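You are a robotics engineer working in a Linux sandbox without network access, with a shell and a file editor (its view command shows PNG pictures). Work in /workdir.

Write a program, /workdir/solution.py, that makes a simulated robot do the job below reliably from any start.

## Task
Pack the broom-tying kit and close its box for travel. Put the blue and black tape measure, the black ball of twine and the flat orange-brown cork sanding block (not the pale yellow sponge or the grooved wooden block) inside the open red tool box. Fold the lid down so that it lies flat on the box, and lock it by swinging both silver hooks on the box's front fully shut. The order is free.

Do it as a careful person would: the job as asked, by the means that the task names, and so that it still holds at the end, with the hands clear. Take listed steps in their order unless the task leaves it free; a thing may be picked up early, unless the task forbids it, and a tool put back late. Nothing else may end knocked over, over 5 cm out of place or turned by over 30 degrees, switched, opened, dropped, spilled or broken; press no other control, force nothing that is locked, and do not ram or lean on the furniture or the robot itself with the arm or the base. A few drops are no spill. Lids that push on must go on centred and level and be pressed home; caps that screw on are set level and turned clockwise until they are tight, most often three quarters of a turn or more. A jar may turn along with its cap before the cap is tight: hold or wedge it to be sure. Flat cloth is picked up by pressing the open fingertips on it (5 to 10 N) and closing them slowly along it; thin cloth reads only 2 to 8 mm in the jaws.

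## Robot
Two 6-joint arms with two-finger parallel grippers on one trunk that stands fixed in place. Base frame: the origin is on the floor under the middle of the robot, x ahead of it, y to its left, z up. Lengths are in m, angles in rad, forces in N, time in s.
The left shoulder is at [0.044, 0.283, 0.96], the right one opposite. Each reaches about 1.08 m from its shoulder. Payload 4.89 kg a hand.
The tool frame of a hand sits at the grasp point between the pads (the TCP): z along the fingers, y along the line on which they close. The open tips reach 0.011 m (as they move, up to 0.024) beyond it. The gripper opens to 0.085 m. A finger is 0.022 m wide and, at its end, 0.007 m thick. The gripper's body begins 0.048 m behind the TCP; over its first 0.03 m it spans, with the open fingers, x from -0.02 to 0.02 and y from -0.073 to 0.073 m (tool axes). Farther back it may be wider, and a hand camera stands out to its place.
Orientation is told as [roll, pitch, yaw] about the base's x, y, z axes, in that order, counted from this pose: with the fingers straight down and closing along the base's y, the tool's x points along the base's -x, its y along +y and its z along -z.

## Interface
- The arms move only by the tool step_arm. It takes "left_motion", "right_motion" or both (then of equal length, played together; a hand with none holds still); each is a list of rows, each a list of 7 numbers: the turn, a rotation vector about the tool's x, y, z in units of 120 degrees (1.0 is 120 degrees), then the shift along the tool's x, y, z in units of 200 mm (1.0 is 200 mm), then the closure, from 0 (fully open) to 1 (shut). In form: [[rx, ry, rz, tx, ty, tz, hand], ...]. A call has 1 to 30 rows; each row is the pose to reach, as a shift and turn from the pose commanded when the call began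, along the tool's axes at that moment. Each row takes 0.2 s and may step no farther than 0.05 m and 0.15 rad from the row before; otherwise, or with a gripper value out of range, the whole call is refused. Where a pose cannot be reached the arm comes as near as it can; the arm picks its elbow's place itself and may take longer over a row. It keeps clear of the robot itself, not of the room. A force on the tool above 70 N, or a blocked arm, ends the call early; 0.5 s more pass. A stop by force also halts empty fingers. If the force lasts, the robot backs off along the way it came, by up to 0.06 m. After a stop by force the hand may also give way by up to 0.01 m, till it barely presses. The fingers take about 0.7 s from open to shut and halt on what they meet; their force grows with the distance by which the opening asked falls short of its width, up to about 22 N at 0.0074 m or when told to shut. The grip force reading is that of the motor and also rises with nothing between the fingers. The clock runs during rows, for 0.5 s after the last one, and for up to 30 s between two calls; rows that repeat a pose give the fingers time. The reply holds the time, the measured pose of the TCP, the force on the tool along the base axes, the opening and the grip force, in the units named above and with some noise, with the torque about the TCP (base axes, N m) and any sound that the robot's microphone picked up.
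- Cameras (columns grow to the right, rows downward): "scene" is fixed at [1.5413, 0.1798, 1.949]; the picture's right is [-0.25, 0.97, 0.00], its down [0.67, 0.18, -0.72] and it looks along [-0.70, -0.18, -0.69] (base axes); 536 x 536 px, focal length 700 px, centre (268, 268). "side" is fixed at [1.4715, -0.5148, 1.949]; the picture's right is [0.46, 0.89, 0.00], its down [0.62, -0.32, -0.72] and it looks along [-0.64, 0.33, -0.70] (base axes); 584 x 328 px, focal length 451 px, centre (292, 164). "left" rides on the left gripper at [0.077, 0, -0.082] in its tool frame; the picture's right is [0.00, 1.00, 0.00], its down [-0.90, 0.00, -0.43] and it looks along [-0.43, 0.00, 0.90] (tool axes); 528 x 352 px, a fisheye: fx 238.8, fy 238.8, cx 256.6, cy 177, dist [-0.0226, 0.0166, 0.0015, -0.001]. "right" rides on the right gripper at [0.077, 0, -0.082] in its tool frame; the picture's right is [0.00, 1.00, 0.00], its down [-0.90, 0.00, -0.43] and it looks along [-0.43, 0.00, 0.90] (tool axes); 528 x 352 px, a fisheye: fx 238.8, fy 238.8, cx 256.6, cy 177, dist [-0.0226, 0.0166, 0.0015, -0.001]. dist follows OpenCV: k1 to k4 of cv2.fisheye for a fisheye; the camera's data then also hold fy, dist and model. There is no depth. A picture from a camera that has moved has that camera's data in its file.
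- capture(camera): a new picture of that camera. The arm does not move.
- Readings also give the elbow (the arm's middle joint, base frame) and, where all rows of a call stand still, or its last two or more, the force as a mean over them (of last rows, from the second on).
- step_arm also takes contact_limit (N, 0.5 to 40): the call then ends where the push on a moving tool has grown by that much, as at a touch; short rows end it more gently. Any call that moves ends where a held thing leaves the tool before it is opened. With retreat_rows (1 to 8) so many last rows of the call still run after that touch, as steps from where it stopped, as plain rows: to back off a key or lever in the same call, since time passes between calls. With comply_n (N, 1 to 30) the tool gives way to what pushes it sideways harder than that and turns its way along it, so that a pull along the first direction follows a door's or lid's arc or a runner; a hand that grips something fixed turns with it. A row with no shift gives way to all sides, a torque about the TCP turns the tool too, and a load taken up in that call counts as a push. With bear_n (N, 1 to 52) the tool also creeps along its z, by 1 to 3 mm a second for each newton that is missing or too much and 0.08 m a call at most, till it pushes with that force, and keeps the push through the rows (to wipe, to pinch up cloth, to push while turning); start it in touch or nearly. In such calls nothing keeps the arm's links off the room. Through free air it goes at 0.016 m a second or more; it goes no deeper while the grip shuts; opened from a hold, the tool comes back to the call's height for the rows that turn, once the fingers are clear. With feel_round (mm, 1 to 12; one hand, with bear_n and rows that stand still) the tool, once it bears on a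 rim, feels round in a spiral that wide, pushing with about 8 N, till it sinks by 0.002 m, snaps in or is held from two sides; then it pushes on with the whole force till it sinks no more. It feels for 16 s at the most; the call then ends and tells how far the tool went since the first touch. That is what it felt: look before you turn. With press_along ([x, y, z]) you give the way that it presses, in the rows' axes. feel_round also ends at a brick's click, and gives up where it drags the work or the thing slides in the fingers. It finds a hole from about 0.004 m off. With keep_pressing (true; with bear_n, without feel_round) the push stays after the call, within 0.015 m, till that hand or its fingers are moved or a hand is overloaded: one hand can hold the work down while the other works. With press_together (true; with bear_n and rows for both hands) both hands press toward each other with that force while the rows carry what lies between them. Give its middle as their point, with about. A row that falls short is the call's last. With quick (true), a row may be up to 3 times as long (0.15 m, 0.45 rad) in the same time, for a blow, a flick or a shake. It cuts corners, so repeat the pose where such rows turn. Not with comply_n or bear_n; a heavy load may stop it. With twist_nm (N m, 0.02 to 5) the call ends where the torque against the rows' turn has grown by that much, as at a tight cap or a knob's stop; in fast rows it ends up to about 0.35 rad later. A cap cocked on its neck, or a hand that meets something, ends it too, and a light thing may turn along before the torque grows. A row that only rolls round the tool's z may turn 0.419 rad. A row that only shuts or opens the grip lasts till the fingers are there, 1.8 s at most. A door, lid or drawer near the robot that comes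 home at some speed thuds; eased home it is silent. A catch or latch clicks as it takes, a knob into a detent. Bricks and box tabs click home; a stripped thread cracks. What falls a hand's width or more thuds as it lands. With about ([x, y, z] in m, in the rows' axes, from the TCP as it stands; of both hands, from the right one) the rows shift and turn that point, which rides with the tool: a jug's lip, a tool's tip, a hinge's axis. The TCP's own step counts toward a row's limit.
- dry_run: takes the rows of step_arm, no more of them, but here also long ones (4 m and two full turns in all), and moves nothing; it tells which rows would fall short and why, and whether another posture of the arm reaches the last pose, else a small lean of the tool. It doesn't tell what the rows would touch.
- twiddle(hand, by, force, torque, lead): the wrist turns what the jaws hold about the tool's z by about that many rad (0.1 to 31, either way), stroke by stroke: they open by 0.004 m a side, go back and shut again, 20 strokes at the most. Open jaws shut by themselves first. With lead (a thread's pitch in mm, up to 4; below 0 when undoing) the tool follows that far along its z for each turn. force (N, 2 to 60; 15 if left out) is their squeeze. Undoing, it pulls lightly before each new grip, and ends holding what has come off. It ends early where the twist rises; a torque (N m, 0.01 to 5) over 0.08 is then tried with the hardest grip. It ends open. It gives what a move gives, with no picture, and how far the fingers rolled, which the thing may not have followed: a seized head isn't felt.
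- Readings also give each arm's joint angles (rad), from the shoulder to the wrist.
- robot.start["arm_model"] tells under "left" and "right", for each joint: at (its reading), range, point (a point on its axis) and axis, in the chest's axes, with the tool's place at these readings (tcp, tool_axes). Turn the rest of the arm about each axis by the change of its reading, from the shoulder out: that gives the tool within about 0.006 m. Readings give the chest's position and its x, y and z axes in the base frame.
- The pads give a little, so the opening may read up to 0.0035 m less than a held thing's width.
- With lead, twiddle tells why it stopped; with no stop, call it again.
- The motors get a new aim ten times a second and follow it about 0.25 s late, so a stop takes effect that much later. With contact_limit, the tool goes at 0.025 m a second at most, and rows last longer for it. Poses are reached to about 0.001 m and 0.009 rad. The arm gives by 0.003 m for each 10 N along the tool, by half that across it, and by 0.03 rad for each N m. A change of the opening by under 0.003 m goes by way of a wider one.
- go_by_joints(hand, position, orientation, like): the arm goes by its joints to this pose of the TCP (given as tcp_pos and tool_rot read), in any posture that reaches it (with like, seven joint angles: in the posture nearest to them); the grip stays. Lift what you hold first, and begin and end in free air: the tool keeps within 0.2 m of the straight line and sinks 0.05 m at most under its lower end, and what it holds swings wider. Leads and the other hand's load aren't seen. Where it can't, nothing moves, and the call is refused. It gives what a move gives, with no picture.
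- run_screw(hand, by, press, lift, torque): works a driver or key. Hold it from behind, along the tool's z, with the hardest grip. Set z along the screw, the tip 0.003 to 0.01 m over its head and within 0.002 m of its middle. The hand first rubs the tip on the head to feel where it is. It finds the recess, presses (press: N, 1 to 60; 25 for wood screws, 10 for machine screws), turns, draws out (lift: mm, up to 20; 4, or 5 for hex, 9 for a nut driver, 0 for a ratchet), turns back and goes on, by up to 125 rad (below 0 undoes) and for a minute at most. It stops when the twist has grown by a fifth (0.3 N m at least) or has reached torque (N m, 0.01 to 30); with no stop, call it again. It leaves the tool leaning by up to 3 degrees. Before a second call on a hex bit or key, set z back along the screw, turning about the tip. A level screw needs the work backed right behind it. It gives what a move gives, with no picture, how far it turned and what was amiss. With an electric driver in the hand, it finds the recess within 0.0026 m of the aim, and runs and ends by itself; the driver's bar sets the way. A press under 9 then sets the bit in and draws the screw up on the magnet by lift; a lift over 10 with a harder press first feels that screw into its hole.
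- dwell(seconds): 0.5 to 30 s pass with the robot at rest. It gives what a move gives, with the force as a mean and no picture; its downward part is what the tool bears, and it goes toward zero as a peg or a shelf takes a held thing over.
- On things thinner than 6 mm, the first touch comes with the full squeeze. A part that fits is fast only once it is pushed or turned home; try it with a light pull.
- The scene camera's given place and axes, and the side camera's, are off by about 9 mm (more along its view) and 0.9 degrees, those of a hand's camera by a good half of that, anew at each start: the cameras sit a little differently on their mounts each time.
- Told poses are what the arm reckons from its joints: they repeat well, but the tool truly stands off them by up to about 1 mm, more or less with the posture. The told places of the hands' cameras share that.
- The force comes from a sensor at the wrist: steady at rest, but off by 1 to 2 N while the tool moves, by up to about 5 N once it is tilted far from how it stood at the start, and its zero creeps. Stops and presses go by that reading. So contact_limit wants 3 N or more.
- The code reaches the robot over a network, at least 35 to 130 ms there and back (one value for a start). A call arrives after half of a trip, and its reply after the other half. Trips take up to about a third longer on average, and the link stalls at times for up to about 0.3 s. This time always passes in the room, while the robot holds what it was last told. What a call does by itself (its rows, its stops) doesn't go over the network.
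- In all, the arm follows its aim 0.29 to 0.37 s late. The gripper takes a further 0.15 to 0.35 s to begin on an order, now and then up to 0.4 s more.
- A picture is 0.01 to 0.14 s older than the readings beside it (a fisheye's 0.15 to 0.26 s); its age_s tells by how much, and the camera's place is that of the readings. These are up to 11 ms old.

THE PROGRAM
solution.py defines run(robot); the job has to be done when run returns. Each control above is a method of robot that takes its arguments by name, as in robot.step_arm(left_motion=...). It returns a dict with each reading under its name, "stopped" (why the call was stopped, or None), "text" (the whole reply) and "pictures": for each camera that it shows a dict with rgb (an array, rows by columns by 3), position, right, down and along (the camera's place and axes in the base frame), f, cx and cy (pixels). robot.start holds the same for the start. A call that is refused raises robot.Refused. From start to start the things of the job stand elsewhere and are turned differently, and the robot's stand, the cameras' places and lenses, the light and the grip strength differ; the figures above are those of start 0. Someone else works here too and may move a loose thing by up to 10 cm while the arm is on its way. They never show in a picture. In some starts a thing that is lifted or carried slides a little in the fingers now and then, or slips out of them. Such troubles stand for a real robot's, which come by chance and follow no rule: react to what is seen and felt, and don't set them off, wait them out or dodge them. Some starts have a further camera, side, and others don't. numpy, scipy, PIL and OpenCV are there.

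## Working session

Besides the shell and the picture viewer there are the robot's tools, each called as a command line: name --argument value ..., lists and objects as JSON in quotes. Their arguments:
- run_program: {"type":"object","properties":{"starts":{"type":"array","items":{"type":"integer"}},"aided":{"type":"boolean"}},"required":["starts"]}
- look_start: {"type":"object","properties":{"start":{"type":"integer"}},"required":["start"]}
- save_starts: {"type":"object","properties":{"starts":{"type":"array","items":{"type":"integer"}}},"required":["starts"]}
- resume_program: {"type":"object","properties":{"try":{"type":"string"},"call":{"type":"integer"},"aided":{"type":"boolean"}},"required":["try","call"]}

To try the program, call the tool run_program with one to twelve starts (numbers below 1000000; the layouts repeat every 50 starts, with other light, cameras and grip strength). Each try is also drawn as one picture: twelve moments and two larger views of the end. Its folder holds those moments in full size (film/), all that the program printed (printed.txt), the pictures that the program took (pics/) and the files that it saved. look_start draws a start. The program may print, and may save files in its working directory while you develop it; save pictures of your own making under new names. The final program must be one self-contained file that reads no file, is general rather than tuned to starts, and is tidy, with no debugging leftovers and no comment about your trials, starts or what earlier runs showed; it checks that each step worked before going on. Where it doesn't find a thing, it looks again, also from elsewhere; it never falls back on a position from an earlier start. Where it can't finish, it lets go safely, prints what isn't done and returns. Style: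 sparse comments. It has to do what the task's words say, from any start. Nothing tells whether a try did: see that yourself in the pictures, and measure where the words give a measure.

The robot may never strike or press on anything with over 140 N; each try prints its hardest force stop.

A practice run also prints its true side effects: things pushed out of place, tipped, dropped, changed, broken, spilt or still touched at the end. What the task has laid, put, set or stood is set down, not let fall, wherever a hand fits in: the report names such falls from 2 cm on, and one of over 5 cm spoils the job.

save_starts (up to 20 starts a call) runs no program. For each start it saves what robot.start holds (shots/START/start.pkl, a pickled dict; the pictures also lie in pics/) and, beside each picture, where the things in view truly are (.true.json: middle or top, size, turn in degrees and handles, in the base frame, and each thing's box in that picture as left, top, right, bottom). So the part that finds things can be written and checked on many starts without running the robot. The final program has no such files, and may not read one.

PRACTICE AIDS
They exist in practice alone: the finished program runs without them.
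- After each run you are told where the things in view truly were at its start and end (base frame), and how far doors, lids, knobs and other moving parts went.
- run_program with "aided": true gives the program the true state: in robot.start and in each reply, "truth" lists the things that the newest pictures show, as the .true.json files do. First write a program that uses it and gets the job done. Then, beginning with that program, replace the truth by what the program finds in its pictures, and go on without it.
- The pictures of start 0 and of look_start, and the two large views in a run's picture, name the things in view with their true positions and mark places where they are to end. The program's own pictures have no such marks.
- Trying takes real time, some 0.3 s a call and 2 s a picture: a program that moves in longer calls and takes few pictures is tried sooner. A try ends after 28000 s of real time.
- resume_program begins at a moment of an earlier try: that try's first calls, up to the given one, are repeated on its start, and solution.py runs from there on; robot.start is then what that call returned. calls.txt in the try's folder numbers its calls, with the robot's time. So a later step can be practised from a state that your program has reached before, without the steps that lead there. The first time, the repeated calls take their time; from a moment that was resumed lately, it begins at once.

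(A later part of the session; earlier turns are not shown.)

```bash
cd /workdir; mkdir -p dev view; cat > dev/summ.py <<'E'
import json,glob,pickle,os,sys
import numpy as np
def truth(s):
    T={}
    for f in glob.glob(f'/workdir/shots/{s}/pics/*.true.json'):
        for t in json.load(open(f))['things']: T[t['name']]=t
    return T
if __name__=='__main__':
  for s in sorted(int(x) for x in os.listdir('shots')):
    T=truth(s); st=pickle.load(open(f'shots/{s}/start.pkl','rb'))
    print('---',s,list(st['pictures']),st['left_tcp_pos'],st['right_tcp_pos'],st['chest position'])
    for n in sorted(T):
        t=T[n]
        print('   ',n,{k:v for k,v in t.items() if k not in('name','box','moves')})
E
python3 dev/summ.py | cut -c1-260
```

```text
--- 0 ['scene', 'right', 'left', 'side'] [0.5095, 0.2329, 1.2204] [0.4285, -0.2034, 1.2419] [-0.0001, -0.0002, 0.96]
    ball of twine {'centre': [0.611, -0.476, 0.895], 'size': [0.073, 0.073, 0.07], 'yaw': 174.0, 'tilt': 0, 'foot_top_z': [0.86, 0.93]}
    drill chuck {'centre': [0.827, -0.281, 1.058], 'axis': [0.14, 0.99, 0.0], 'pivot': [0.824, -0.304, 1.058], 'now': 0.0, 'shut_open': [0.0, 360.0]}
    left tool box latch {'centre': [0.642, 0.242, 0.955], 'handles': [[0.632, 0.219, 0.963]], 'axis': [1.0, 0.0, 0.0], 'pivot': [0.644, 0.27, 0.945], 'now': 60.0, 'shut_open': [0.0, 60.0]}
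    right tool box latch {'centre': [0.642, 0.002, 0.955], 'handles': [[0.632, -0.021, 0.963]], 'axis': [1.0, 0.0, 0.0], 'pivot': [0.644, 0.03, 0.945], 'now': 60.0, 'shut_open': [0.0, 60.0]}
    sanding block {'centre': [0.811, -0.193, 0.875], 'size': [0.11, 0.062, 0.03], 'yaw': -99.0, 'tilt': 0, 'foot_top_z': [0.86, 0.89]}
    tape measure {'centre': [0.7, -0.219, 0.893], 'size': [0.072, 0.032, 0.067], 'yaw': -70.0, 'tilt': 1, 'foot_top_z': [0.86, 0.927]}
    tool box {'centre': [0.752, 0.15, 0.922], 'size': [0.4, 0.209, 0.124], 'yaw': -90.0, 'tilt': 0, 'foot_top_z': [0.86, 0.984]}
    tool box lid {'centre': [0.914, 0.15, 1.07], 'handles': [[0.955, 0.15, 1.058]], 'axis': [0.0, 1.0, 0.0], 'pivot': [0.852, 0.15, 0.98], 'now': 105.0, 'shut_open': [0.0, 105.0]}
--- 1 ['scene', 'right', 'left', 'side'] [0.4176, 0.2243, 1.258] [0.3783, -0.0862, 1.2963] [-0.0, 0.0001, 0.96]
    ball of twine {'centre': [0.57, -0.19, 0.895], 'size': [0.073, 0.073, 0.07], 'yaw': 77.0, 'tilt': 0, 'foot_top_z': [0.86, 0.93]}
    left tool box latch {'centre': [0.642, 0.242, 0.955], 'handles': [[0.632, 0.219, 0.963]], 'axis': [1.0, 0.0, 0.0], 'pivot': [0.644, 0.27, 0.945], 'now': 60.0, 'shut_open': [0.0, 60.0]}
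    right tool box latch {'centre': [0.642, 0.002, 0.955], 'handles': [[0.632, -0.021, 0.963]], 'axis': [1.0, 0.0, 0.0], 'pivot': [0.644, 0.03, 0.945], 'now': 60.0, 'shut_open': [0.0, 60.0]}
    sanding block {'centre': [0.543, -0.015, 0.875], 'size': [0.11, 0.062, 0.03], 'yaw': 130.0, 'tilt': 0, 'foot_top_z': [0.86, 0.89]}
    tape measure {'centre': [0.643, -0.341, 0.893], 'size': [0.072, 0.032, 0.067], 'yaw': -44.0, 'tilt': 1, 'foot_top_z': [0.86, 0.927]}
    tool box {'centre': [0.752, 0.15, 0.922], 'size': [0.4, 0.209, 0.124], 'yaw': -90.0, 'tilt': 0, 'foot_top_z': [0.86, 0.984]}
    tool box lid {'centre': [0.914, 0.15, 1.07], 'handles': [[0.955, 0.15, 1.058]], 'axis': [0.0, 1.0, 0.0], 'pivot': [0.852, 0.15, 0.98], 'now': 105.0, 'shut_open': [0.0, 105.0]}
--- 2 ['scene', 'right', 'left', 'side'] [0.4209, 0.2182, 1.2711] [0.3484, -0.1709, 1.3179] [0.0002, -0.0, 0.9601]
    ball of twine {'centre': [0.496, -0.525, 0.895], 'size': [0.073, 0.073, 0.07], 'yaw': -124.0, 'tilt': 0, 'foot_top_z': [0.86, 0.93]}
    left tool box latch {'centre': [0.592, 0.192, 0.955], 'handles': [[0.582, 0.169, 0.963]], 'axis': [1.0, 0.0, 0.0], 'pivot': [0.594, 0.22, 0.945], 'now': 60.0, 'shut_open': [0.0, 60.0]}
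    right tool box latch {'centre': [0.592, -0.048, 0.955], 'handles': [[0.582, -0.071, 0.963]], 'axis': [1.0, 0.0, 0.0], 'pivot': [0.594, -0.02, 0.945], 'now': 60.0, 'shut_open': [0.0, 60.0]}
    sanding block {'centre': [0.518, -0.133, 0.875], 'size': [0.11, 0.062, 0.03], 'yaw': -9.0, 'tilt': 0, 'foot_top_z': [0.86, 0.89]}
    tape measure {'centre': [0.677, -0.236, 0.893], 'size': [0.072, 0.032, 0.067], 'yaw': 12.0, 'tilt': 1, 'foot_top_z': [0.86, 0.927]}
    tool box {'centre': [0.702, 0.1, 0.922], 'size': [0.4, 0.209, 0.124], 'yaw': -90.0, 'tilt': 0, 'foot_top_z': [0.86, 0.984]}
    tool box lid {'centre': [0.864, 0.1, 1.07], 'handles': [[0.905, 0.1, 1.058]], 'axis': [0.0, 1.0, 0.0], 'pivot': [0.802, 0.1, 0.98], 'now': 105.0, 'shut_open': [0.0, 105.0]}
--- 3 ['scene', 'right', 'left', 'side'] [0.3976, 0.2582, 1.2864] [0.3746, -0.1009, 1.2823] [0.0001, -0.0, 0.96]
    ball of twine {'centre': [0.508, -0.265, 0.895], 'size': [0.073, 0.073, 0.07], 'yaw': -175.0, 'tilt': 0, 'foot_top_z': [0.86, 0.93]}
    left tool box latch {'centre': [0.592, 0.292, 0.955], 'handles': [[0.582, 0.269, 0.963]], 'axis': [1.0, 0.0, 0.0], 'pivot': [0.594, 0.32, 0.945], 'now': 60.0, 'shut_open': [0.0, 60.0]}
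    right tool box latch {'centre': [0.592, 0.052, 0.955], 'handles': [[0.582, 0.029, 0.963]], 'axis': [1.0, 0.0, 0.0], 'pivot': [0.594, 0.08, 0.945], 'now': 60.0, 'shut_open': [0.0, 60.0]}
    sanding block {'centre': [0.561, -0.111, 0.875], 'size': [0.11, 0.062, 0.03], 'yaw': 147.0, 'tilt': 0, 'foot_top_z': [0.86, 0.89]}
    tape measure {'centre': [0.731, -0.111, 0.893], 'size': [0.072, 0.032, 0.067], 'yaw': 57.0, 'tilt': 1, 'foot_top_z': [0.86, 0.927]}
    tool box {'centre': [0.702, 0.2, 0.922], 'size': [0.4, 0.209, 0.124], 'yaw': -90.0, 'tilt': 0, 'foot_top_z': [0.86, 0.984]}
    tool box lid {'centre': [0.864, 0.2, 1.07], 'handles': [[0.905, 0.2, 1.058]], 'axis': [0.0, 1.0, 0.0], 'pivot': [0.802, 0.2, 0.98], 'now': 105.0, 'shut_open': [0.0, 105.0]}
--- 4 ['scene', 'right', 'left', 'side'] [0.449, 0.1517, 1.2463] [0.3406, -0.1851, 1.3401] [0.0, 0.0, 0.9601]
    ball of twine {'centre': [0.677, -0.503, 0.895], 'size': [0.073, 0.073, 0.07], 'yaw': -45.0, 'tilt': 0, 'foot_top_z': [0.86, 0.93]}
    left tool box latch {'centre': [0.642, 0.192, 0.955], 'handles': [[0.632, 0.169, 0.963]], 'axis': [1.0, 0.0, 0.0], 'pivot': [0.644, 0.22, 0.945], 'now': 60.0, 'shut_open': [0.0, 60.0]}
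    right tool box latch {'centre': [0.642, -0.048, 0.955], 'handles': [[0.632, -0.071, 0.963]], 'axis': [1.0, 0.0, 0.0], 'pivot': [0.644, -0.02, 0.945], 'now': 60.0, 'shut_open': [0.0, 60.0]}
    sanding block {'centre': [0.581, -0.251, 0.875], 'size': [0.11, 0.062, 0.03], 'yaw': -2.0, 'tilt': 0, 'foot_top_z': [0.86, 0.89]}
    tape measure {'centre': [0.604, -0.348, 0.893], 'size': [0.072, 0.032, 0.067], 'yaw': -64.0, 'tilt': 1, 'foot_top_z': [0.86, 0.927]}
    tool box {'centre': [0.752, 0.1, 0.922], 'size': [0.4, 0.209, 0.124], 'yaw': -90.0, 'tilt': 0, 'foot_top_z': [0.86, 0.984]}
    tool box lid {'centre': [0.914, 0.1, 1.07], 'handles': [[0.955, 0.1, 1.058]], 'axis': [0.0, 1.0, 0.0], 'pivot': [0.852, 0.1, 0.98], 'now': 105.0, 'shut_open': [0.0, 105.0]}
--- 5 ['scene', 'right', 'left', 'side'] [0.3535, 0.16, 1.2819] [0.4176, -0.2258, 1.2809] [-0.0002, 0.0001, 0.9601]
    ball of twine {'centre': [0.65, -0.412, 0.895], 'size': [0.073, 0.073, 0.07], 'yaw': -122.0, 'tilt': 0, 'foot_top_z': [0.86, 0.93]}
    left tool box latch {'centre': [0.642, 0.192, 0.955], 'handles': [[0.632, 0.169, 0.963]], 'axis': [1.0, 0.0, 0.0], 'pivot': [0.644, 0.22, 0.945], 'now': 60.0, 'shut_open': [0.0, 60.0]}
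    right tool box latch {'centre': [0.642, -0.048, 0.955], 'handles': [[0.632, -0.071, 0.963]], 'axis': [1.0, 0.0, 0.0], 'pivot': [0.644, -0.02, 0.945], 'now': 60.0, 'shut_open': [0.0, 60.0]}
    sanding block {'centre': [0.823, -0.194, 0.875], 'size': [0.11, 0.062, 0.03], 'yaw': 83.0, 'tilt': 0, 'foot_top_z': [0.86, 0.89]}
    tape measure {'centre': [0.732, -0.261, 0.893], 'size': [0.072, 0.032, 0.067], 'yaw': 104.0, 'tilt': 1, 'foot_top_z': [0.86, 0.927]}
    tool box {'centre': [0.752, 0.1, 0.922], 'size': [0.4, 0.209, 0.124], 'yaw': -90.0, 'tilt': 0, 'foot_top_z': [0.86, 0.984]}
    tool box lid {'centre': [0.914, 0.1, 1.07], 'handles': [[0.955, 0.1, 1.058]], 'axis': [0.0, 1.0, 0.0], 'pivot': [0.852, 0.1, 0.98], 'now': 105.0, 'shut_open': [0.0, 105.0]}
--- 6 ['scene', 'right', 'left', 'side'] [0.3851, 0.2771, 1.3002] [0.3802, -0.0777, 1.3036] [-0.0001, -0.0001, 0.9599]
    ball of twine {'centre': [0.55, -0.267, 0.895], 'size': [0.073, 0.073, 0.07], 'yaw': 84.0, 'tilt': 0, 'foot_top_z': [0.86, 0.93]}
    left tool box latch {'centre': [0.542, 0.292, 0.955], 'handles': [[0.532, 0.269, 0.963]], 'axis': [1.0, 0.0, 0.0], 'pivot': [0.544, 0.32, 0.945], 'now': 60.0, 'shut_open': [0.0, 60.0]}
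    right tool box latch {'centre': [0.542, 0.052, 0.955], 'handles': [[0.532, 0.029, 0.963]], 'axis': [1.0, 0.0, 0.0], 'pivot': [0.544, 0.08, 0.945], 'now': 60.0, 'shut_open': [0.0, 60.0]}
    sanding block {'centre': [0.447, -0.04, 0.875], 'size': [0.11, 0.062, 0.03], 'yaw': 95.0, 'tilt': 0, 'foot_top_z': [0.86, 0.89]}
    tape measure {'centre': [0.597, -0.132, 0.893], 'size': [0.072, 0.032, 0.067], 'yaw': -13.0, 'tilt': 1, 'foot_top_z': [0.86, 0.927]}
    tool box {'centre': [0.652, 0.2, 0.922], 'size': [0.4, 0.209, 0.124], 'yaw': -90.0, 'tilt': 0, 'foot_top_z': [0.86, 0.984]}
    tool box lid {'centre': [0.814, 0.2, 1.07], 'handles': [[0.855, 0.2, 1.058]], 'axis': [0.0, 1.0, 0.0], 'pivot': [0.752, 0.2, 0.98], 'now': 105.0, 'shut_open': [0.0, 105.0]}
--- 7 ['scene', 'right', 'left', 'side'] [0.3537, 0.1584, 1.2725] [0.3677, -0.1243, 1.2819] [-0.0, 0.0, 0.96]
    ball of twine {'centre': [0.494, -0.388, 0.895], 'size': [0.073, 0.073, 0.07], 'yaw': -116.0, 'tilt': 0, 'foot_top_z': [0.86, 0.93]}
    left tool box latch {'centre': [0.542, 0.192, 0.955], 'handles': [[0.532, 0.169, 0.963]], 'axis': [1.0, 0.0, 0.0], 'pivot': [0.544, 0.22, 0.945], 'now': 60.0, 'shut_open': [0.0, 60.0]}
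    right tool box latch {'centre': [0.542, -0.048, 0.955], 'handles': [[0.532, -0.071, 0.963]], 'axis': [1.0, 0.0, 0.0], 'pivot': [0.544, -0.02, 0.945], 'now': 60.0, 'shut_open': [0.0, 60.0]}
    sanding block {'centre': [0.631, -0.191, 0.875], 'size': [0.11, 0.062, 0.03], 'yaw': -58.0, 'tilt': 0, 'foot_top_z': [0.86, 0.89]}
    tape measure {'centre': [0.567, -0.295, 0.893], 'size': [0.072, 0.032, 0.067], 'yaw': -166.0, 'tilt': 1, 'foot_top_z': [0.86, 0.927]}
    tool box {'centre': [0.652, 0.1, 0.922], 'size': [0.4, 0.209, 0.124], 'yaw': -90.0, 'tilt': 0, 'foot_top_z': [0.86, 0.984]}
    tool box lid {'centre': [0.814, 0.1, 1.07], 'handles': [[0.855, 0.1, 1.058]], 'axis': [0.0, 1.0, 0.0], 'pivot': [0.752, 0.1, 0.98], 'now': 105.0, 'shut_open': [0.0, 105.0]}
--- 8 ['scene', 'right', 'left', 'side'] [0.351, 0.1658, 1.2896] [0.3723, -0.1106, 1.2645] [-0.0002, 0.0001, 0.96]
    ball of twine {'centre': [0.528, -0.277, 0.895], 'size': [0.073, 0.073, 0.07], 'yaw': -95.0, 'tilt': 0, 'foot_top_z': [0.86, 0.93]}
    left tool box latch {'centre': [0.642, 0.242, 0.955], 'handles': [[0.632, 0.219, 0.963]], 'axis': [1.0, 0.0, 0.0], 'pivot': [0.644, 0.27, 0.945], 'now': 60.0, 'shut_open': [0.0, 60.0]}
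    right tool box latch {'centre': [0.642, 0.002, 0.955], 'handles': [[0.632, -0.021, 0.963]], 'axis': [1.0, 0.0, 0.0], 'pivot': [0.644, 0.03, 0.945], 'now': 60.0, 'shut_open': [0.0, 60.0]}
    sanding block {'centre': [0.604, -0.116, 0.875], 'size': [0.11, 0.062, 0.03], 'yaw': -9.0, 'tilt': 0, 'foot_top_z': [0.86, 0.89]}
    tape measure {'centre': [0.764, -0.192, 0.893], 'size': [0.072, 0.032, 0.067], 'yaw': -91.0, 'tilt': 1, 'foot_top_z': [0.86, 0.927]}
    tool box {'centre': [0.752, 0.15, 0.922], 'size': [0.4, 0.209, 0.124], 'yaw': -90.0, 'tilt': 0, 'foot_top_z': [0.86, 0.984]}
    tool box lid {'centre': [0.914, 0.15, 1.07], 'handles': [[0.955, 0.15, 1.058]], 'axis': [0.0, 1.0, 0.0], 'pivot': [0.852, 0.15, 0.98], 'now': 105.0, 'shut_open': [0.0, 105.0]}
--- 9 ['scene', 'right', 'left', 'side'] [0.3473, 0.173, 1.3096] [0.377, -0.0908, 1.2831] [-0.0001, -0.0, 0.96]
    ball of twine {'centre': [0.527, -0.383, 0.895], 'size': [0.073, 0.073, 0.07], 'yaw': -51.0, 'tilt': 0, 'foot_top_z': [0.86, 0.93]}
    drill chuck {'centre': [0.727, -0.231, 1.058], 'axis': [0.14, 0.99, 0.0], 'pivot': [0.724, -0.254, 1.058], 'now': 0.0, 'shut_open': [0.0, 360.0]}
    left tool box latch {'centre': [0.542, 0.292, 0.955], 'handles': [[0.532, 0.269, 0.963]], 'axis': [1.0, 0.0, 0.0], 'pivot': [0.544, 0.32, 0.945], 'now': 60.0, 'shut_open': [0.0, 60.0]}
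    right tool box latch {'centre': [0.542, 0.052, 0.955], 'handles': [[0.532, 0.029, 0.963]], 'axis': [1.0, 0.0, 0.0], 'pivot': [0.544, 0.08, 0.945], 'now': 60.0, 'shut_open': [0.0, 60.0]}
    sanding block {'centre': [0.491, -0.241, 0.875], 'size': [0.11, 0.062, 0.03], 'yaw': -9.0, 'tilt': 0, 'foot_top_z': [0.86, 0.89]}
    tape measure {'centre': [0.483, 0.023, 0.893], 'size': [0.072, 0.032, 0.067], 'yaw': -150.0, 'tilt': 1, 'foot_top_z': [0.86, 0.927]}
    tool box {'centre': [0.652, 0.2, 0.922], 'size': [0.4, 0.209, 0.124], 'yaw': -90.0, 'tilt': 0, 'foot_top_z': [0.86, 0.984]}
    tool box lid {'centre': [0.814, 0.2, 1.07], 'handles': [[0.855, 0.2, 1.058]], 'axis': [0.0, 1.0, 0.0], 'pivot': [0.752, 0.2, 0.98], 'now': 105.0, 'shut_open': [0.0, 105.0]}
--- 10 ['scene', 'right', 'left', 'side'] [0.4923, 0.268, 1.244] [0.3844, -0.0531, 1.2782] [-0.0001, -0.0, 0.9601]
    ball of twine {'centre': [0.496, -0.291, 0.895], 'size': [0.073, 0.073, 0.07], 'yaw': 62.0, 'tilt': 0, 'foot_top_z': [0.86, 0.93]}
    drill chuck {'centre': [0.728, -0.231, 1.058], 'axis': [0.14, 0.99, 0.0], 'pivot': [0.724, -0.254, 1.058], 'now': 0.0, 'shut_open': [0.0, 360.0]}
    left tool box latch {'centre': [0.542, 0.292, 0.955], 'handles': [[0.532, 0.269, 0.963]], 'axis': [1.0, 0.0, 0.0], 'pivot': [0.544, 0.32, 0.945], 'now': 60.0, 'shut_open': [0.0, 60.0]}
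    right tool box latch {'centre': [0.542, 0.052, 0.955], 'handles': [[0.532, 0.029, 0.963]], 'axis': [1.0, 0.0, 0.0], 'pivot': [0.544, 0.08, 0.945], 'now': 60.0, 'shut_open': [0.0, 60.0]}
    sanding block {'centre': [0.466, -0.047, 0.875], 'size': [0.11, 0.062, 0.03], 'yaw': -16.0, 'tilt': 0, 'foot_top_z': [0.86, 0.89]}
    tape measure {'centre': [0.647, -0.166, 0.893], 'size': [0.072, 0.032, 0.067], 'yaw': 60.0, 'tilt': 1, 'foot_top_z': [0.86, 0.927]}
    tool box {'centre': [0.652, 0.2, 0.922], 'size': [0.4, 0.209, 0.124], 'yaw': -90.0, 'tilt': 0, 'foot_top_z': [0.86, 0.984]}
    tool box lid {'centre': [0.814, 0.2, 1.07], 'handles': [[0.855, 0.2, 1.058]], 'axis': [0.0, 1.0, 0.0], 'pivot': [0.752, 0.2, 0.98], 'now': 105.0, 'shut_open': [0.0, 105.0]}
--- 11 ['scene', 'right', 'left', 'side'] [0.3534, 0.1619, 1.2844] [0.3508, -0.1652, 1.325] [0.0002, -0.0002, 0.96]
    ball of twine {'centre': [0.517, -0.51, 0.895], 'size': [0.073, 0.073, 0.07], 'yaw': -98.0, 'tilt': 0, 'foot_top_z': [0.86, 0.93]}
    left tool box latch {'centre': [0.542, 0.242, 0.955], 'handles': [[0.532, 0.219, 0.963]], 'axis': [1.0, 0.0, 0.0], 'pivot': [0.544, 0.27, 0.945], 'now': 60.0, 'shut_open': [0.0, 60.0]}
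    right tool box latch {'centre': [0.542, 0.002, 0.955], 'handles': [[0.532, -0.021, 0.963]], 'axis': [1.0, 0.0, 0.0], 'pivot': [0.544, 0.03, 0.945], 'now': 60.0, 'shut_open': [0.0, 60.0]}
    sanding block {'centre': [0.516, -0.29, 0.875], 'size': [0.11, 0.062, 0.03], 'yaw': 169.0, 'tilt': 0, 'foot_top_z': [0.86, 0.89]}
    tape measure {'centre': [0.617, -0.178, 0.893], 'size': [0.072, 0.032, 0.067], 'yaw': 136.0, 'tilt': 1, 'foot_top_z': [0.86, 0.927]}
    tool box {'centre': [0.652, 0.15, 0.922], 'size': [0.4, 0.209, 0.124], 'yaw': -90.0, 'tilt': 0, 'foot_top_z': [0.86, 0.984]}
    tool box lid {'centre': [0.814, 0.15, 1.07], 'handles': [[0.855, 0.15, 1.058]], 'axis': [0.0, 1.0, 0.0], 'pivot': [0.752, 0.15, 0.98], 'now': 105.0, 'shut_open': [0.0, 105.0]}
--- 12 ['scene', 'right', 'left', 'side'] [0.3531, 0.1621, 1.3001] [0.3485, -0.1711, 1.289] [-0.0001, -0.0001, 0.9599]
    ball of twine {'centre': [0.563, -0.434, 0.895], 'size': [0.073, 0.073, 0.07], 'yaw': 40.0, 'tilt': 0, 'foot_top_z': [0.86, 0.93]}
    left tool box latch {'centre': [0.592, 0.192, 0.955], 'handles': [[0.582, 0.169, 0.963]], 'axis': [1.0, 0.0, 0.0], 'pivot': [0.594, 0.22, 0.945], 'now': 60.0, 'shut_open': [0.0, 60.0]}
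    right tool box latch {'centre': [0.592, -0.048, 0.955], 'handles': [[0.582, -0.071, 0.963]], 'axis': [1.0, 0.0, 0.0], 'pivot': [0.594, -0.02, 0.945], 'now': 60.0, 'shut_open': [0.0, 60.0]}
    sanding block {'centre': [0.588, -0.185, 0.875], 'size': [0.11, 0.062, 0.03], 'yaw': 164.0, 'tilt': 0, 'foot_top_z': [0.86, 0.89]}
    tape measure {'centre': [0.479, -0.142, 0.893], 'size': [0.072, 0.032, 0.067], 'yaw': 66.0, 'tilt': 1, 'foot_top_z': [0.86, 0.927]}
    tool box {'centre': [0.702, 0.1, 0.922], 'size': [0.4, 0.209, 0.124], 'yaw': -90.0, 'tilt': 0, 'foot_top_z': [0.86, 0.984]}
    tool box lid {'centre': [0.864, 0.1, 1.07], 'handles': [[0.905, 0.1, 1.058]], 'axis': [0.0, 1.0, 0.0], 'pivot': [0.802, 0.1, 0.98], 'now': 105.0, 'shut_open': [0.0, 105.0]}
--- 13 ['scene', 'right', 'left', 'side'] [0.3337, 0.1973, 1.3266] [0.3729, -0.1061, 1.2697] [0.0, -0.0, 0.96]
    ball of twine {'centre': [0.54, -0.457, 0.895], 'size': [0.073, 0.073, 0.07], 'yaw': -101.0, 'tilt': 0, 'foot_top_z': [0.86, 0.93]}
    left tool box latch {'centre': [0.592, 0.242, 0.955], 'handles': [[0.582, 0.219, 0.963]], 'axis': [1.0, 0.0, 0.0], 'pivot': [0.594, 0.27, 0.945], 'now': 60.0, 'shut_open': [0.0, 60.0]}
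    right tool box latch {'centre': [0.592, 0.002, 0.955], 'handles': [[0.582, -0.021, 0.963]], 'axis': [1.0, 0.0, 0.0], 'pivot': [0.594, 0.03, 0.945], 'now': 60.0, 'shut_open': [0.0, 60.0]}
    sanding block {'centre': [0.633, -0.36, 0.875], 'size': [0.11, 0.062, 0.03], 'yaw': 170.0, 'tilt': 0, 'foot_top_z': [0.86, 0.89]}
    tape measure {'centre': [0.507, -0.053, 0.893], 'size': [0.072, 0.032, 0.067], 'yaw': 32.0, 'tilt': 1, 'foot_top_z': [0.86, 0.927]}
    tool box {'centre': [0.702, 0.15, 0.922], 'size': [0.4, 0.209, 0.124], 'yaw': -90.0, 'tilt': 0, 'foot_top_z': [0.86, 0.984]}
    tool box lid {'centre': [0.864, 0.15, 1.07], 'handles': [[0.905, 0.15, 1.058]], 'axis': [0.0, 1.0, 0.0], 'pivot': [0.802, 0.15, 0.98], 'now': 105.0, 'shut_open': [0.0, 105.0]}
--- 14 ['scene', 'right', 'left', 'side'] [0.4061, 0.245, 1.2689] [0.4588, -0.1218, 1.2212] [0.0001, 0.0, 0.9601]
    ball of twine {'centre': [0.705, -0.109, 0.895], 'size': [0.073, 0.073, 0.07], 'yaw': -22.0, 'tilt': 0, 'foot_top_z': [0.86, 0.93]}
    drill chuck {'centre': [0.827, -0.231, 1.058], 'axis': [0.14, 0.99, 0.0], 'pivot': [0.824, -0.254, 1.058], 'now': 0.0, 'shut_open': [0.0, 360.0]}
    left tool box latch {'centre': [0.642, 0.292, 0.955], 'handles': [[0.632, 0.269, 0.963]], 'axis': [1.0, 0.0, 0.0], 'pivot': [0.644, 0.32, 0.945], 'now': 60.0, 'shut_open': [0.0, 60.0]}
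    right tool box latch {'centre': [0.642, 0.052, 0.955], 'handles': [[0.632, 0.029, 0.963]], 'axis': [1.0, 0.0, 0.0], 'pivot': [0.644, 0.08, 0.945], 'now': 60.0, 'shut_open': [0.0, 60.0]}
    sanding block {'centre': [0.578, -0.057, 0.875], 'size': [0.11, 0.062, 0.03], 'yaw': -116.0, 'tilt': 0, 'foot_top_z': [0.86, 0.89]}
    tape measure {'centre': [0.8, -0.158, 0.893], 'size': [0.072, 0.032, 0.067], 'yaw': 124.0, 'tilt': 1, 'foot_top_z': [0.86, 0.927]}
    tool box {'centre': [0.752, 0.2, 0.922], 'size': [0.4, 0.209, 0.124], 'yaw': -90.0, 'tilt': 0, 'foot_top_z': [0.86, 0.984]}
    tool box lid {'centre': [0.914, 0.2, 1.07], 'handles': [[0.955, 0.2, 1.058]], 'axis': [0.0, 1.0, 0.0], 'pivot': [0.852, 0.2, 0.98], 'now': 105.0, 'shut_open': [0.0, 105.0]}
--- 15 ['scene', 'right', 'left', 'side'] [0.3613, 0.1408, 1.2654] [0.4525, -0.143, 1.2216] [-0.0002, 0.0, 0.9599]
    ball of twine {'centre': [0.446, -0.446, 0.895], 'size': [0.073, 0.073, 0.07], 'yaw': -22.0, 'tilt': 0, 'foot_top_z': [0.86, 0.93]}
    cordless drill {'centre': [0.714, -0.38, 0.998], 'size': [0.151, 0.064, 0.179], 'yaw': 82.0, 'tilt': 180, 'foot_top_z': [0.908, 1.087]}
    drill chuck {'centre': [0.727, -0.281, 1.058], 'axis': [0.14, 0.99, 0.0], 'pivot': [0.724, -0.304, 1.058], 'now': 0.0, 'shut_open': [0.0, 360.0]}
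    drill direction switch {'centre': [0.709, -0.379, 1.024], 'axis': [-0.99, 0.14, 0.0], 'now': 0.005, 'shut_open': [-0.005, 0.005]}
    drill trigger {'centre': [0.717, -0.357, 1.015], 'axis': [-0.14, -0.99, 0.0], 'now': -0.0, 'shut_open': [0.0, 0.008]}
    left tool box latch {'centre': [0.542, 0.242, 0.955], 'handles': [[0.532, 0.219, 0.963]], 'axis': [1.0, 0.0, 0.0], 'pivot': [0.544, 0.27, 0.945], 'now': 60.0, 'shut_open': [0.0, 60.0]}
    right tool box latch {'centre': [0.542, 0.002, 0.955], 'handles': [[0.532, -0.021, 0.963]], 'axis': [1.0, 0.0, 0.0], 'pivot': [0.544, 0.03, 0.945], 'now': 60.0, 'shut_open': [0.0, 60.0]}
    sanding block {'centre': [0.574, -0.289, 0.875], 'size': [0.11, 0.062, 0.03], 'yaw': 148.0, 'tilt': 0, 'foot_top_z': [0.86, 0.89]}
    tape measure {'centre': [0.603, -0.101, 0.893], 'size': [0.072, 0.032, 0.067], 'yaw': -122.0, 'tilt': 1, 'foot_top_z': [0.86, 0.927]}
    tool box {'centre': [0.652, 0.15, 0.922], 'size': [0.4, 0.209, 0.124], 'yaw': -90.0, 'tilt': 0, 'foot_top_z': [0.86, 0.984]}
    tool box lid {'centre': [0.814, 0.15, 1.07], 'handles': [[0.855, 0.15, 1.058]], 'axis': [0.0, 1.0, 0.0], 'pivot': [0.752, 0.15, 0.98], 'now': 105.0, 'shut_open': [0.0, 105.0]}
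--- 16 ['scene', 'right', 'left', 'side'] [0.425, 0.2094, 1.2709] [0.4536, -0.1398, 1.221] [0.0002, 0.0002, 0.9599]
    ball of twine {'centre': [0.542, -0.446, 0.895], 'size': [0.073, 0.073, 0.07], 'yaw': 125.0, 'tilt': 0, 'foot_top_z': [0.86, 0.93]}
    cordless drill {'centre': [0.714, -0.38, 0.998], 'size': [0.151, 0.064, 0.179], 'yaw': 82.0, 'tilt': 180, 'foot_top_z': [0.908, 1.087]}
    drill chuck {'centre': [0.727, -0.281, 1.058], 'axis': [0.14, 0.99, 0.0], 'pivot': [0.724, -0.304, 1.058], 'now': 0.0, 'shut_open': [0.0, 360.0]}
    drill direction switch {'centre': [0.709, -0.379, 1.024], 'axis': [-0.99, 0.14, 0.0], 'now': 0.005, 'shut_open': [-0.005, 0.005]}
    drill trigger {'centre': [0.717, -0.357, 1.015], 'axis': [-0.14, -0.99, 0.0], 'now': -0.0, 'shut_open': [0.0, 0.008]}
    left tool box latch {'centre': [0.542, 0.242, 0.955], 'handles': [[0.532, 0.219, 0.963]], 'axis': [1.0, 0.0, 0.0], 'pivot': [0.544, 0.27, 0.945], 'now': 60.0, 'shut_open': [0.0, 60.0]}
    right tool box latch {'centre': [0.542, 0.002, 0.955], 'handles': [[0.532, -0.021, 0.963]], 'axis': [1.0, 0.0, 0.0], 'pivot': [0.544, 0.03, 0.945], 'now': 60.0, 'shut_open': [0.0, 60.0]}
    sanding block {'centre': [0.511, -0.278, 0.875], 'size': [0.11, 0.062, 0.03], 'yaw': -27.0, 'tilt': 0, 'foot_top_z': [0.86, 0.89]}
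    tape measure {'centre': [0.658, -0.165, 0.893], 'size': [0.072, 0.032, 0.067], 'yaw': 41.0, 'tilt': 1, 'foot_top_z': [0.86, 0.927]}
    tool box {'centre': [0.652, 0.15, 0.922], 'size': [0.4, 0.209, 0.124], 'yaw': -90.0, 'tilt': 0, 'foot_top_z': [0.86, 0.984]}
    tool box lid {'centre': [0.814, 0.15, 1.07], 'handles': [[0.855, 0.15, 1.058]], 'axis': [0.0, 1.0, 0.0], 'pivot': [0.752, 0.15, 0.98], 'now': 105.0, 'shut_open': [0.0, 105.0]}
--- 17 ['scene', 'right', 'left', 'side'] [0.3333, 0.1983, 1.318] [0.3767, -0.0945, 1.294] [-0.0001, -0.0001, 0.9601]
    ball of twine {'centre': [0.574, -0.438, 0.895], 'size': [0.073, 0.073, 0.07], 'yaw': 17.0, 'tilt': 0, 'foot_top_z': [0.86, 0.93]}
    left tool box latch {'centre': [0.592, 0.242, 0.955], 'handles': [[0.582, 0.219, 0.963]], 'axis': [1.0, 0.0, 0.0], 'pivot': [0.594, 0.27, 0.945], 'now': 60.0, 'shut_open': [0.0, 60.0]}
    right tool box latch {'centre': [0.592, 0.002, 0.955], 'handles': [[0.582, -0.021, 0.963]], 'axis': [1.0, 0.0, 0.0], 'pivot': [0.594, 0.03, 0.945], 'now': 60.0, 'shut_open': [0.0, 60.0]}
    sanding block {'centre': [0.539, -0.239, 0.875], 'size': [0.11, 0.062, 0.03], 'yaw': 113.0, 'tilt': 0, 'foot_top_z': [0.86, 0.89]}
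    tape measure {'centre': [0.493, -0.008, 0.893], 'size': [0.072, 0.032, 0.067], 'yaw': 128.0, 'tilt': 1, 'foot_top_z': [0.86, 0.927]}
    tool box {'centre': [0.702, 0.15, 0.922], 'size': [0.4, 0.209, 0.124], 'yaw': -90.0, 'tilt': 0, 'foot_top_z': [0.86, 0.984]}
    tool box lid {'centre': [0.864, 0.15, 1.07], 'handles': [[0.905, 0.15, 1.058]], 'axis': [0.0, 1.0, 0.0], 'pivot': [0.802, 0.15, 0.98], 'now': 105.0, 'shut_open': [0.0, 105.0]}
--- 18 ['scene', 'right', 'left', 'side'] [0.3621, 0.1386, 1.2879] [0.4353, -0.1876, 1.2586] [-0.0001, 0.0001, 0.9601]
    ball of twine {'centre': [0.491, -0.456, 0.895], 'size': [0.073, 0.073, 0.07], 'yaw': 43.0, 'tilt': 0, 'foot_top_z': [0.86, 0.93]}
    cordless drill {'centre': [0.714, -0.43, 0.998], 'size': [0.151, 0.064, 0.179], 'yaw': 82.0, 'tilt': 180, 'foot_top_z': [0.908, 1.087]}
    drill chuck {'centre': [0.727, -0.331, 1.058], 'axis': [0.14, 0.99, 0.0], 'pivot': [0.724, -0.354, 1.058], 'now': 0.0, 'shut_open': [0.0, 360.0]}
    drill direction switch {'centre': [0.709, -0.429, 1.024], 'axis': [-0.99, 0.14, 0.0], 'now': 0.005, 'shut_open': [-0.005, 0.005]}
    drill trigger {'centre': [0.717, -0.407, 1.015], 'axis': [-0.14, -0.99, 0.0], 'now': -0.0, 'shut_open': [0.0, 0.008]}
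    left tool box latch {'centre': [0.542, 0.192, 0.955], 'handles': [[0.532, 0.169, 0.963]], 'axis': [1.0, 0.0, 0.0], 'pivot': [0.544, 0.22, 0.945], 'now': 60.0, 'shut_open': [0.0, 60.0]}
    right tool box latch {'centre': [0.542, -0.048, 0.955], 'handles': [[0.532, -0.071, 0.963]], 'axis': [1.0, 0.0, 0.0], 'pivot': [0.544, -0.02, 0.945], 'now': 60.0, 'shut_open': [0.0, 60.0]}
    sanding block {'centre': [0.505, -0.23, 0.875], 'size': [0.11, 0.062, 0.03], 'yaw': -172.0, 'tilt': 0, 'foot_top_z': [0.86, 0.89]}
    tape measure {'centre': [0.625, -0.342, 0.893], 'size': [0.072, 0.032, 0.067], 'yaw': -106.0, 'tilt': 1, 'foot_top_z': [0.86, 0.927]}
    tool box {'centre': [0.652, 0.1, 0.922], 'size': [0.4, 0.209, 0.124], 'yaw': -90.0, 'tilt': 0, 'foot_top_z': [0.86, 0.984]}
    tool box lid {'centre': [0.814, 0.1, 1.07], 'handles': [[0.855, 0.1, 1.058]], 'axis': [0.0, 1.0, 0.0], 'pivot': [0.752, 0.1, 0.98], 'now': 105.0, 'shut_open': [0.0, 105.0]}
--- 19 ['scene', 'right', 'left', 'side'] [0.3984, 0.2573, 1.2917] [0.3779, -0.0882, 1.289] [0.0, 0.0001, 0.9599]
    ball of twine {'centre': [0.613, -0.474, 0.895], 'size': [0.073, 0.073, 0.07], 'yaw': -165.0, 'tilt': 0, 'foot_top_z': [0.86, 0.93]}
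    left tool box latch {'centre': [0.542, 0.242, 0.955], 'handles': [[0.532, 0.219, 0.963]], 'axis': [1.0, 0.0, 0.0], 'pivot': [0.544, 0.27, 0.945], 'now': 60.0, 'shut_open': [0.0, 60.0]}
    right tool box latch {'centre': [0.542, 0.002, 0.955], 'handles': [[0.532, -0.021, 0.963]], 'axis': [1.0, 0.0, 0.0], 'pivot': [0.544, 0.03, 0.945], 'now': 60.0, 'shut_open': [0.0, 60.0]}
    sanding block {'centre': [0.445, -0.034, 0.875], 'size': [0.11, 0.062, 0.03], 'yaw': 137.0, 'tilt': 0, 'foot_top_z': [0.86, 0.89]}
    tape measure {'centre': [0.745, -0.114, 0.893], 'size': [0.072, 0.032, 0.067], 'yaw': 77.0, 'tilt': 1, 'foot_top_z': [0.86, 0.927]}
    tool box {'centre': [0.652, 0.15, 0.922], 'size': [0.4, 0.209, 0.124], 'yaw': -90.0, 'tilt': 0, 'foot_top_z': [0.86, 0.984]}
    tool box lid {'centre': [0.814, 0.15, 1.07], 'handles': [[0.855, 0.15, 1.058]], 'axis': [0.0, 1.0, 0.0], 'pivot': [0.752, 0.15, 0.98], 'now': 105.0, 'shut_open': [0.0, 105.0]}
```

```bash
cd /workdir; cat > dev/mont.py <<'E'
import sys,cv2,numpy as np
def mont(files,out,cols,scale=1.0,labels=None):
    ims=[cv2.imread(f) if isinstance(f,str) else f for f in files]
    h=max(i.shape[0] for i in ims);w=max(i.shape[1] for i in ims)
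    rows=(len(ims)+cols-1)//cols
    M=np.zeros((rows*h,cols*w,3),np.uint8)
    for k,i in enumerate(ims):
        r,c=divmod(k,cols); M[r*h:r*h+i.shape[0],c*w:c*w+i.shape[1]]=i
        lab=labels[k] if labels else (files[k][-28:] if isinstance(files[k],str) else str(k))
        cv2.putText(M,lab,(c*w+4,r*h+14),0,0.5,(0,255,255),1)
    if scale!=1: M=cv2.resize(M,None,fx=scale,fy=scale,interpolation=cv2.INTER_AREA if scale<1 else cv2.INTER_CUBIC)
    cv2.imwrite(out,M)
if __name__=='__main__':
    mont(sys.argv[4:],sys.argv[1],int(sys.argv[2]),float(sys.argv[3]))
E
python3 dev/mont.py view/a.png 3 1 shots/{0,1,2,3,4,5}/pics/000_scene.png;python3 dev/mont.py view/b.png 3 1 shots/{0,1,2,3,4,5}/pics/000_{left,right}.png
```

```text
(no output)
```

View /workdir/view/a.png

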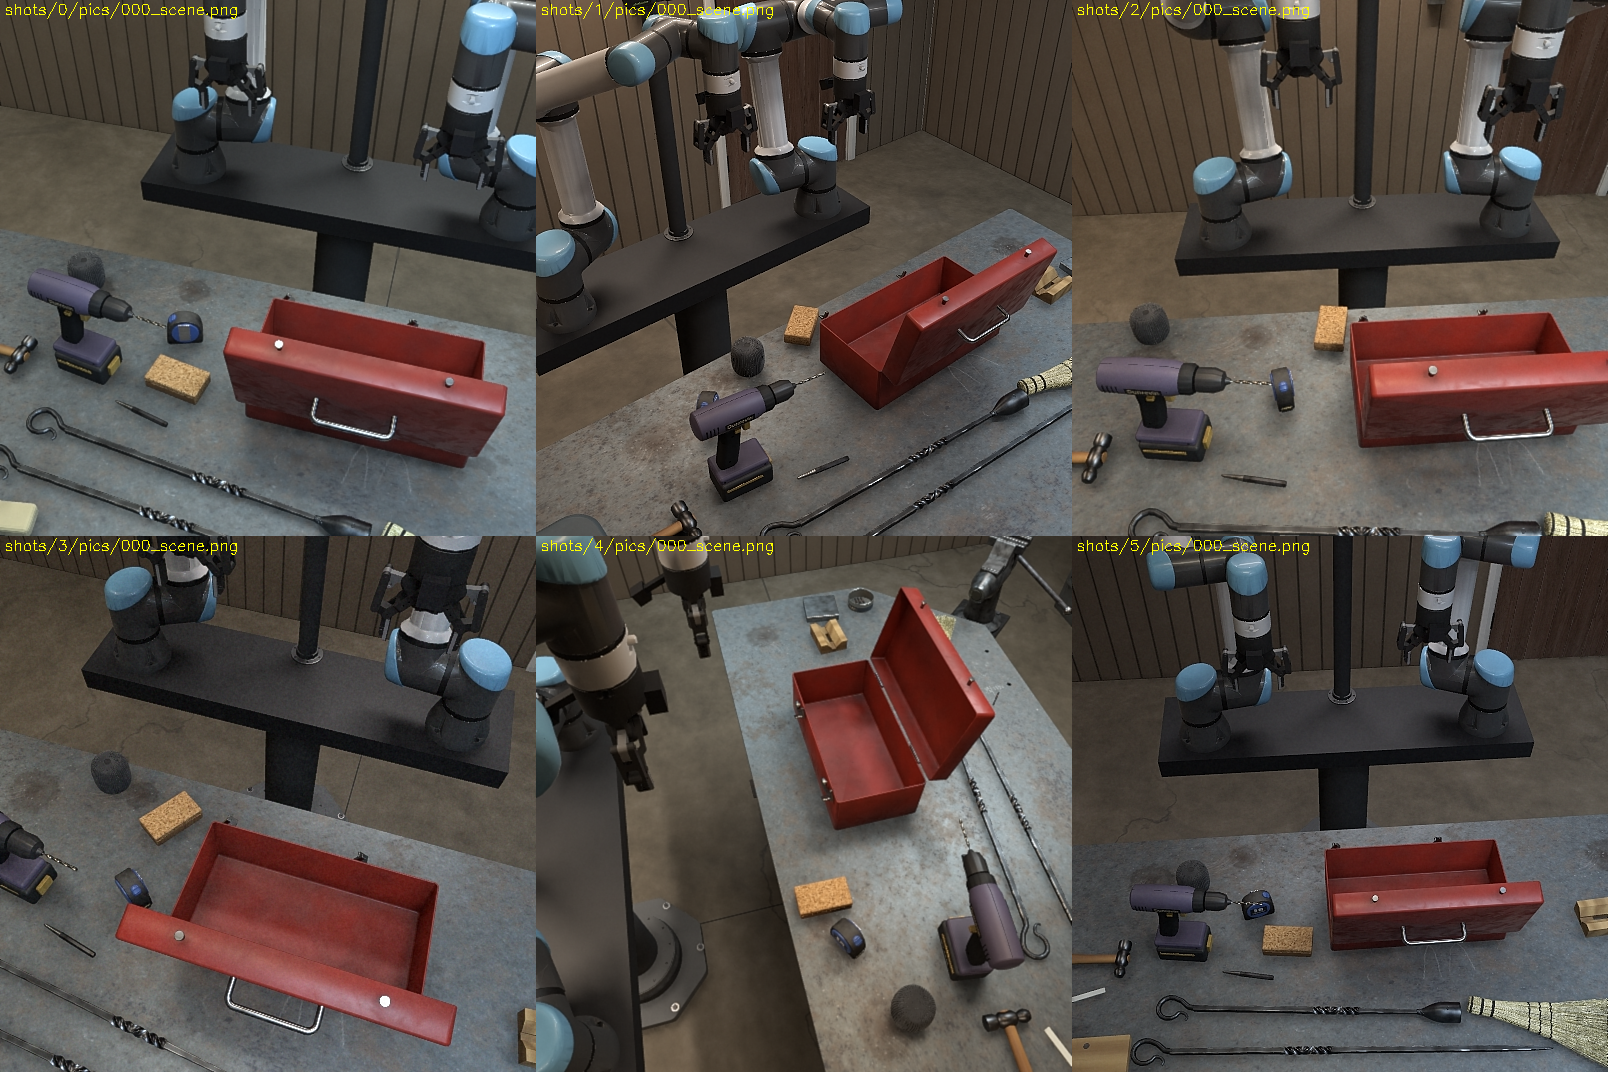

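View /workdir/view/b.png

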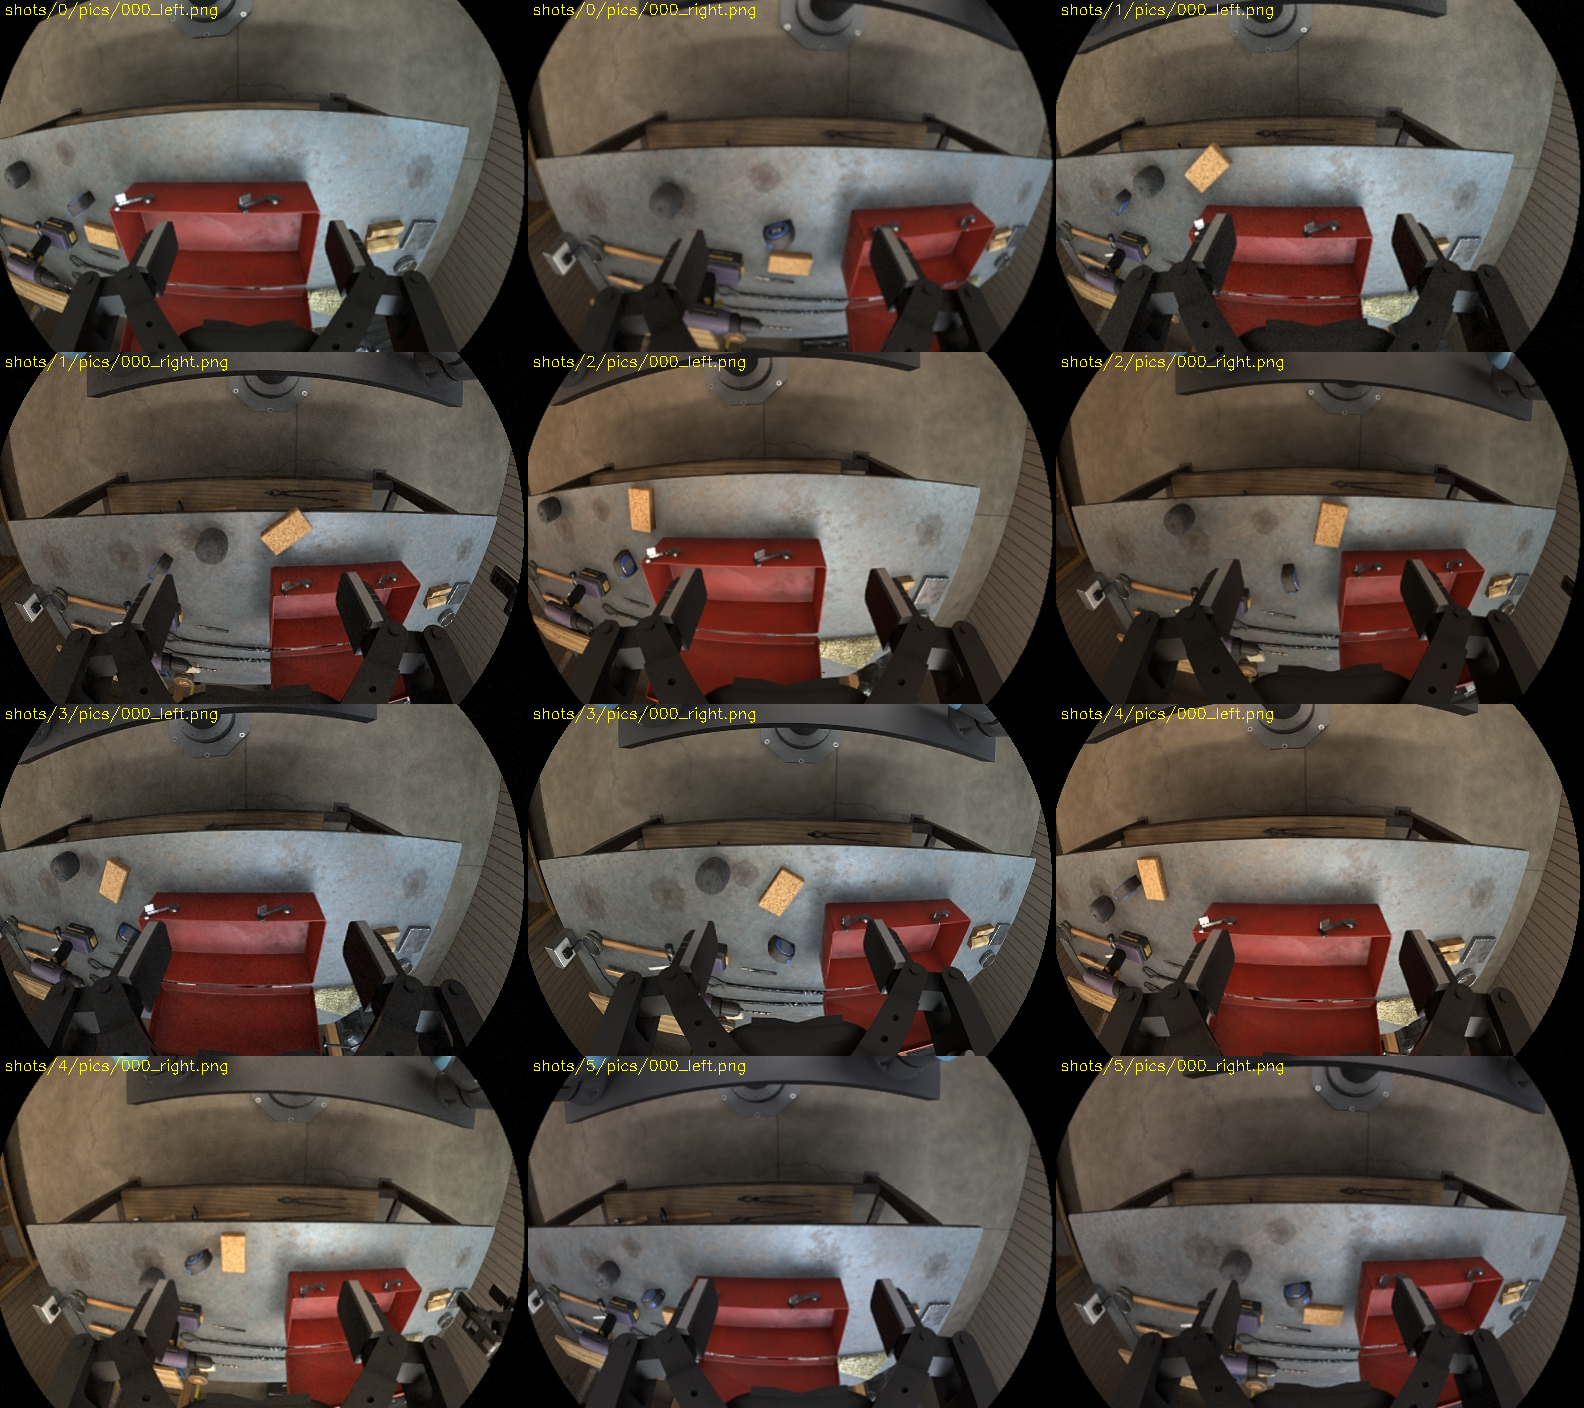

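save_starts --starts '[20,21,22,23,24,25,26,27,28,29,30,31,32,33,34,35,36,37,38,39]'

```text
shots/20: start.pkl, pics/000_scene.true.json, pics/000_right.true.json, pics/000_left.true.json, pics/000_side.true.json
shots/21: start.pkl, pics/000_scene.true.json, pics/000_right.true.json, pics/000_left.true.json, pics/000_side.true.json
shots/22: start.pkl, pics/000_scene.true.json, pics/000_right.true.json, pics/000_left.true.json, pics/000_side.true.json
shots/23: start.pkl, pics/000_scene.true.json, pics/000_right.true.json, pics/000_left.true.json, pics/000_side.true.json
shots/24: start.pkl, pics/000_scene.true.json, pics/000_right.true.json, pics/000_left.true.json, pics/000_side.true.json
shots/25: start.pkl, pics/000_scene.true.json, pics/000_right.true.json, pics/000_left.true.json, pics/000_side.true.json
shots/26: start.pkl, pics/000_scene.true.json, pics/000_right.true.json, pics/000_left.true.json, pics/000_side.true.json
shots/27: start.pkl, pics/000_scene.true.json, pics/000_right.true.json, pics/000_left.true.json, pics/000_side.true.json
shots/28: start.pkl, pics/000_scene.true.json, pics/000_right.true.json, pics/000_left.true.json, pics/000_side.true.json
shots/29: start.pkl, pics/000_scene.true.json, pics/000_right.true.json, pics/000_left.true.json, pics/000_side.true.json
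shots/30: start.pkl, pics/000_scene.true.json, pics/000_right.true.json, pics/000_left.true.json, pics/000_side.true.json
shots/31: start.pkl, pics/000_scene.true.json, pics/000_right.true.json, pics/000_left.true.json, pics/000_side.true.json
shots/32: start.pkl, pics/000_scene.true.json, pics/000_right.true.json, pics/000_left.true.json, pics/000_side.true.json
shots/33: start.pkl, pics/000_scene.true.json, pics/000_right.true.json, pics/000_left.true.json, pics/000_side.true.json
shots/34: start.pkl, pics/000_scene.true.json, pics/000_right.true.json, pics/000_left.true.json, pics/000_side.true.json
shots/35: start.pkl, pics/000_scene.true.json, pics/000_right.true.json, pics/000_left.true.json, pics/000_side.true.json
shots/36: start.pkl, pics/000_scene.true.json, pics/000_right.true.json, pics/000_left.true.json, pics/000_side.true.json
shots/37: start.pkl, pics/000_scene.true.json, pics/000_right.true.json, pics/000_left.true.json, pics/000_side.true.json
shots/38: start.pkl, pics/000_scene.true.json, pics/000_right.true.json, pics/000_left.true.json, pics/000_side.true.json
shots/39: start.pkl, pics/000_scene.true.json, pics/000_right.true.json, pics/000_left.true.json, pics/000_side.true.json
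```

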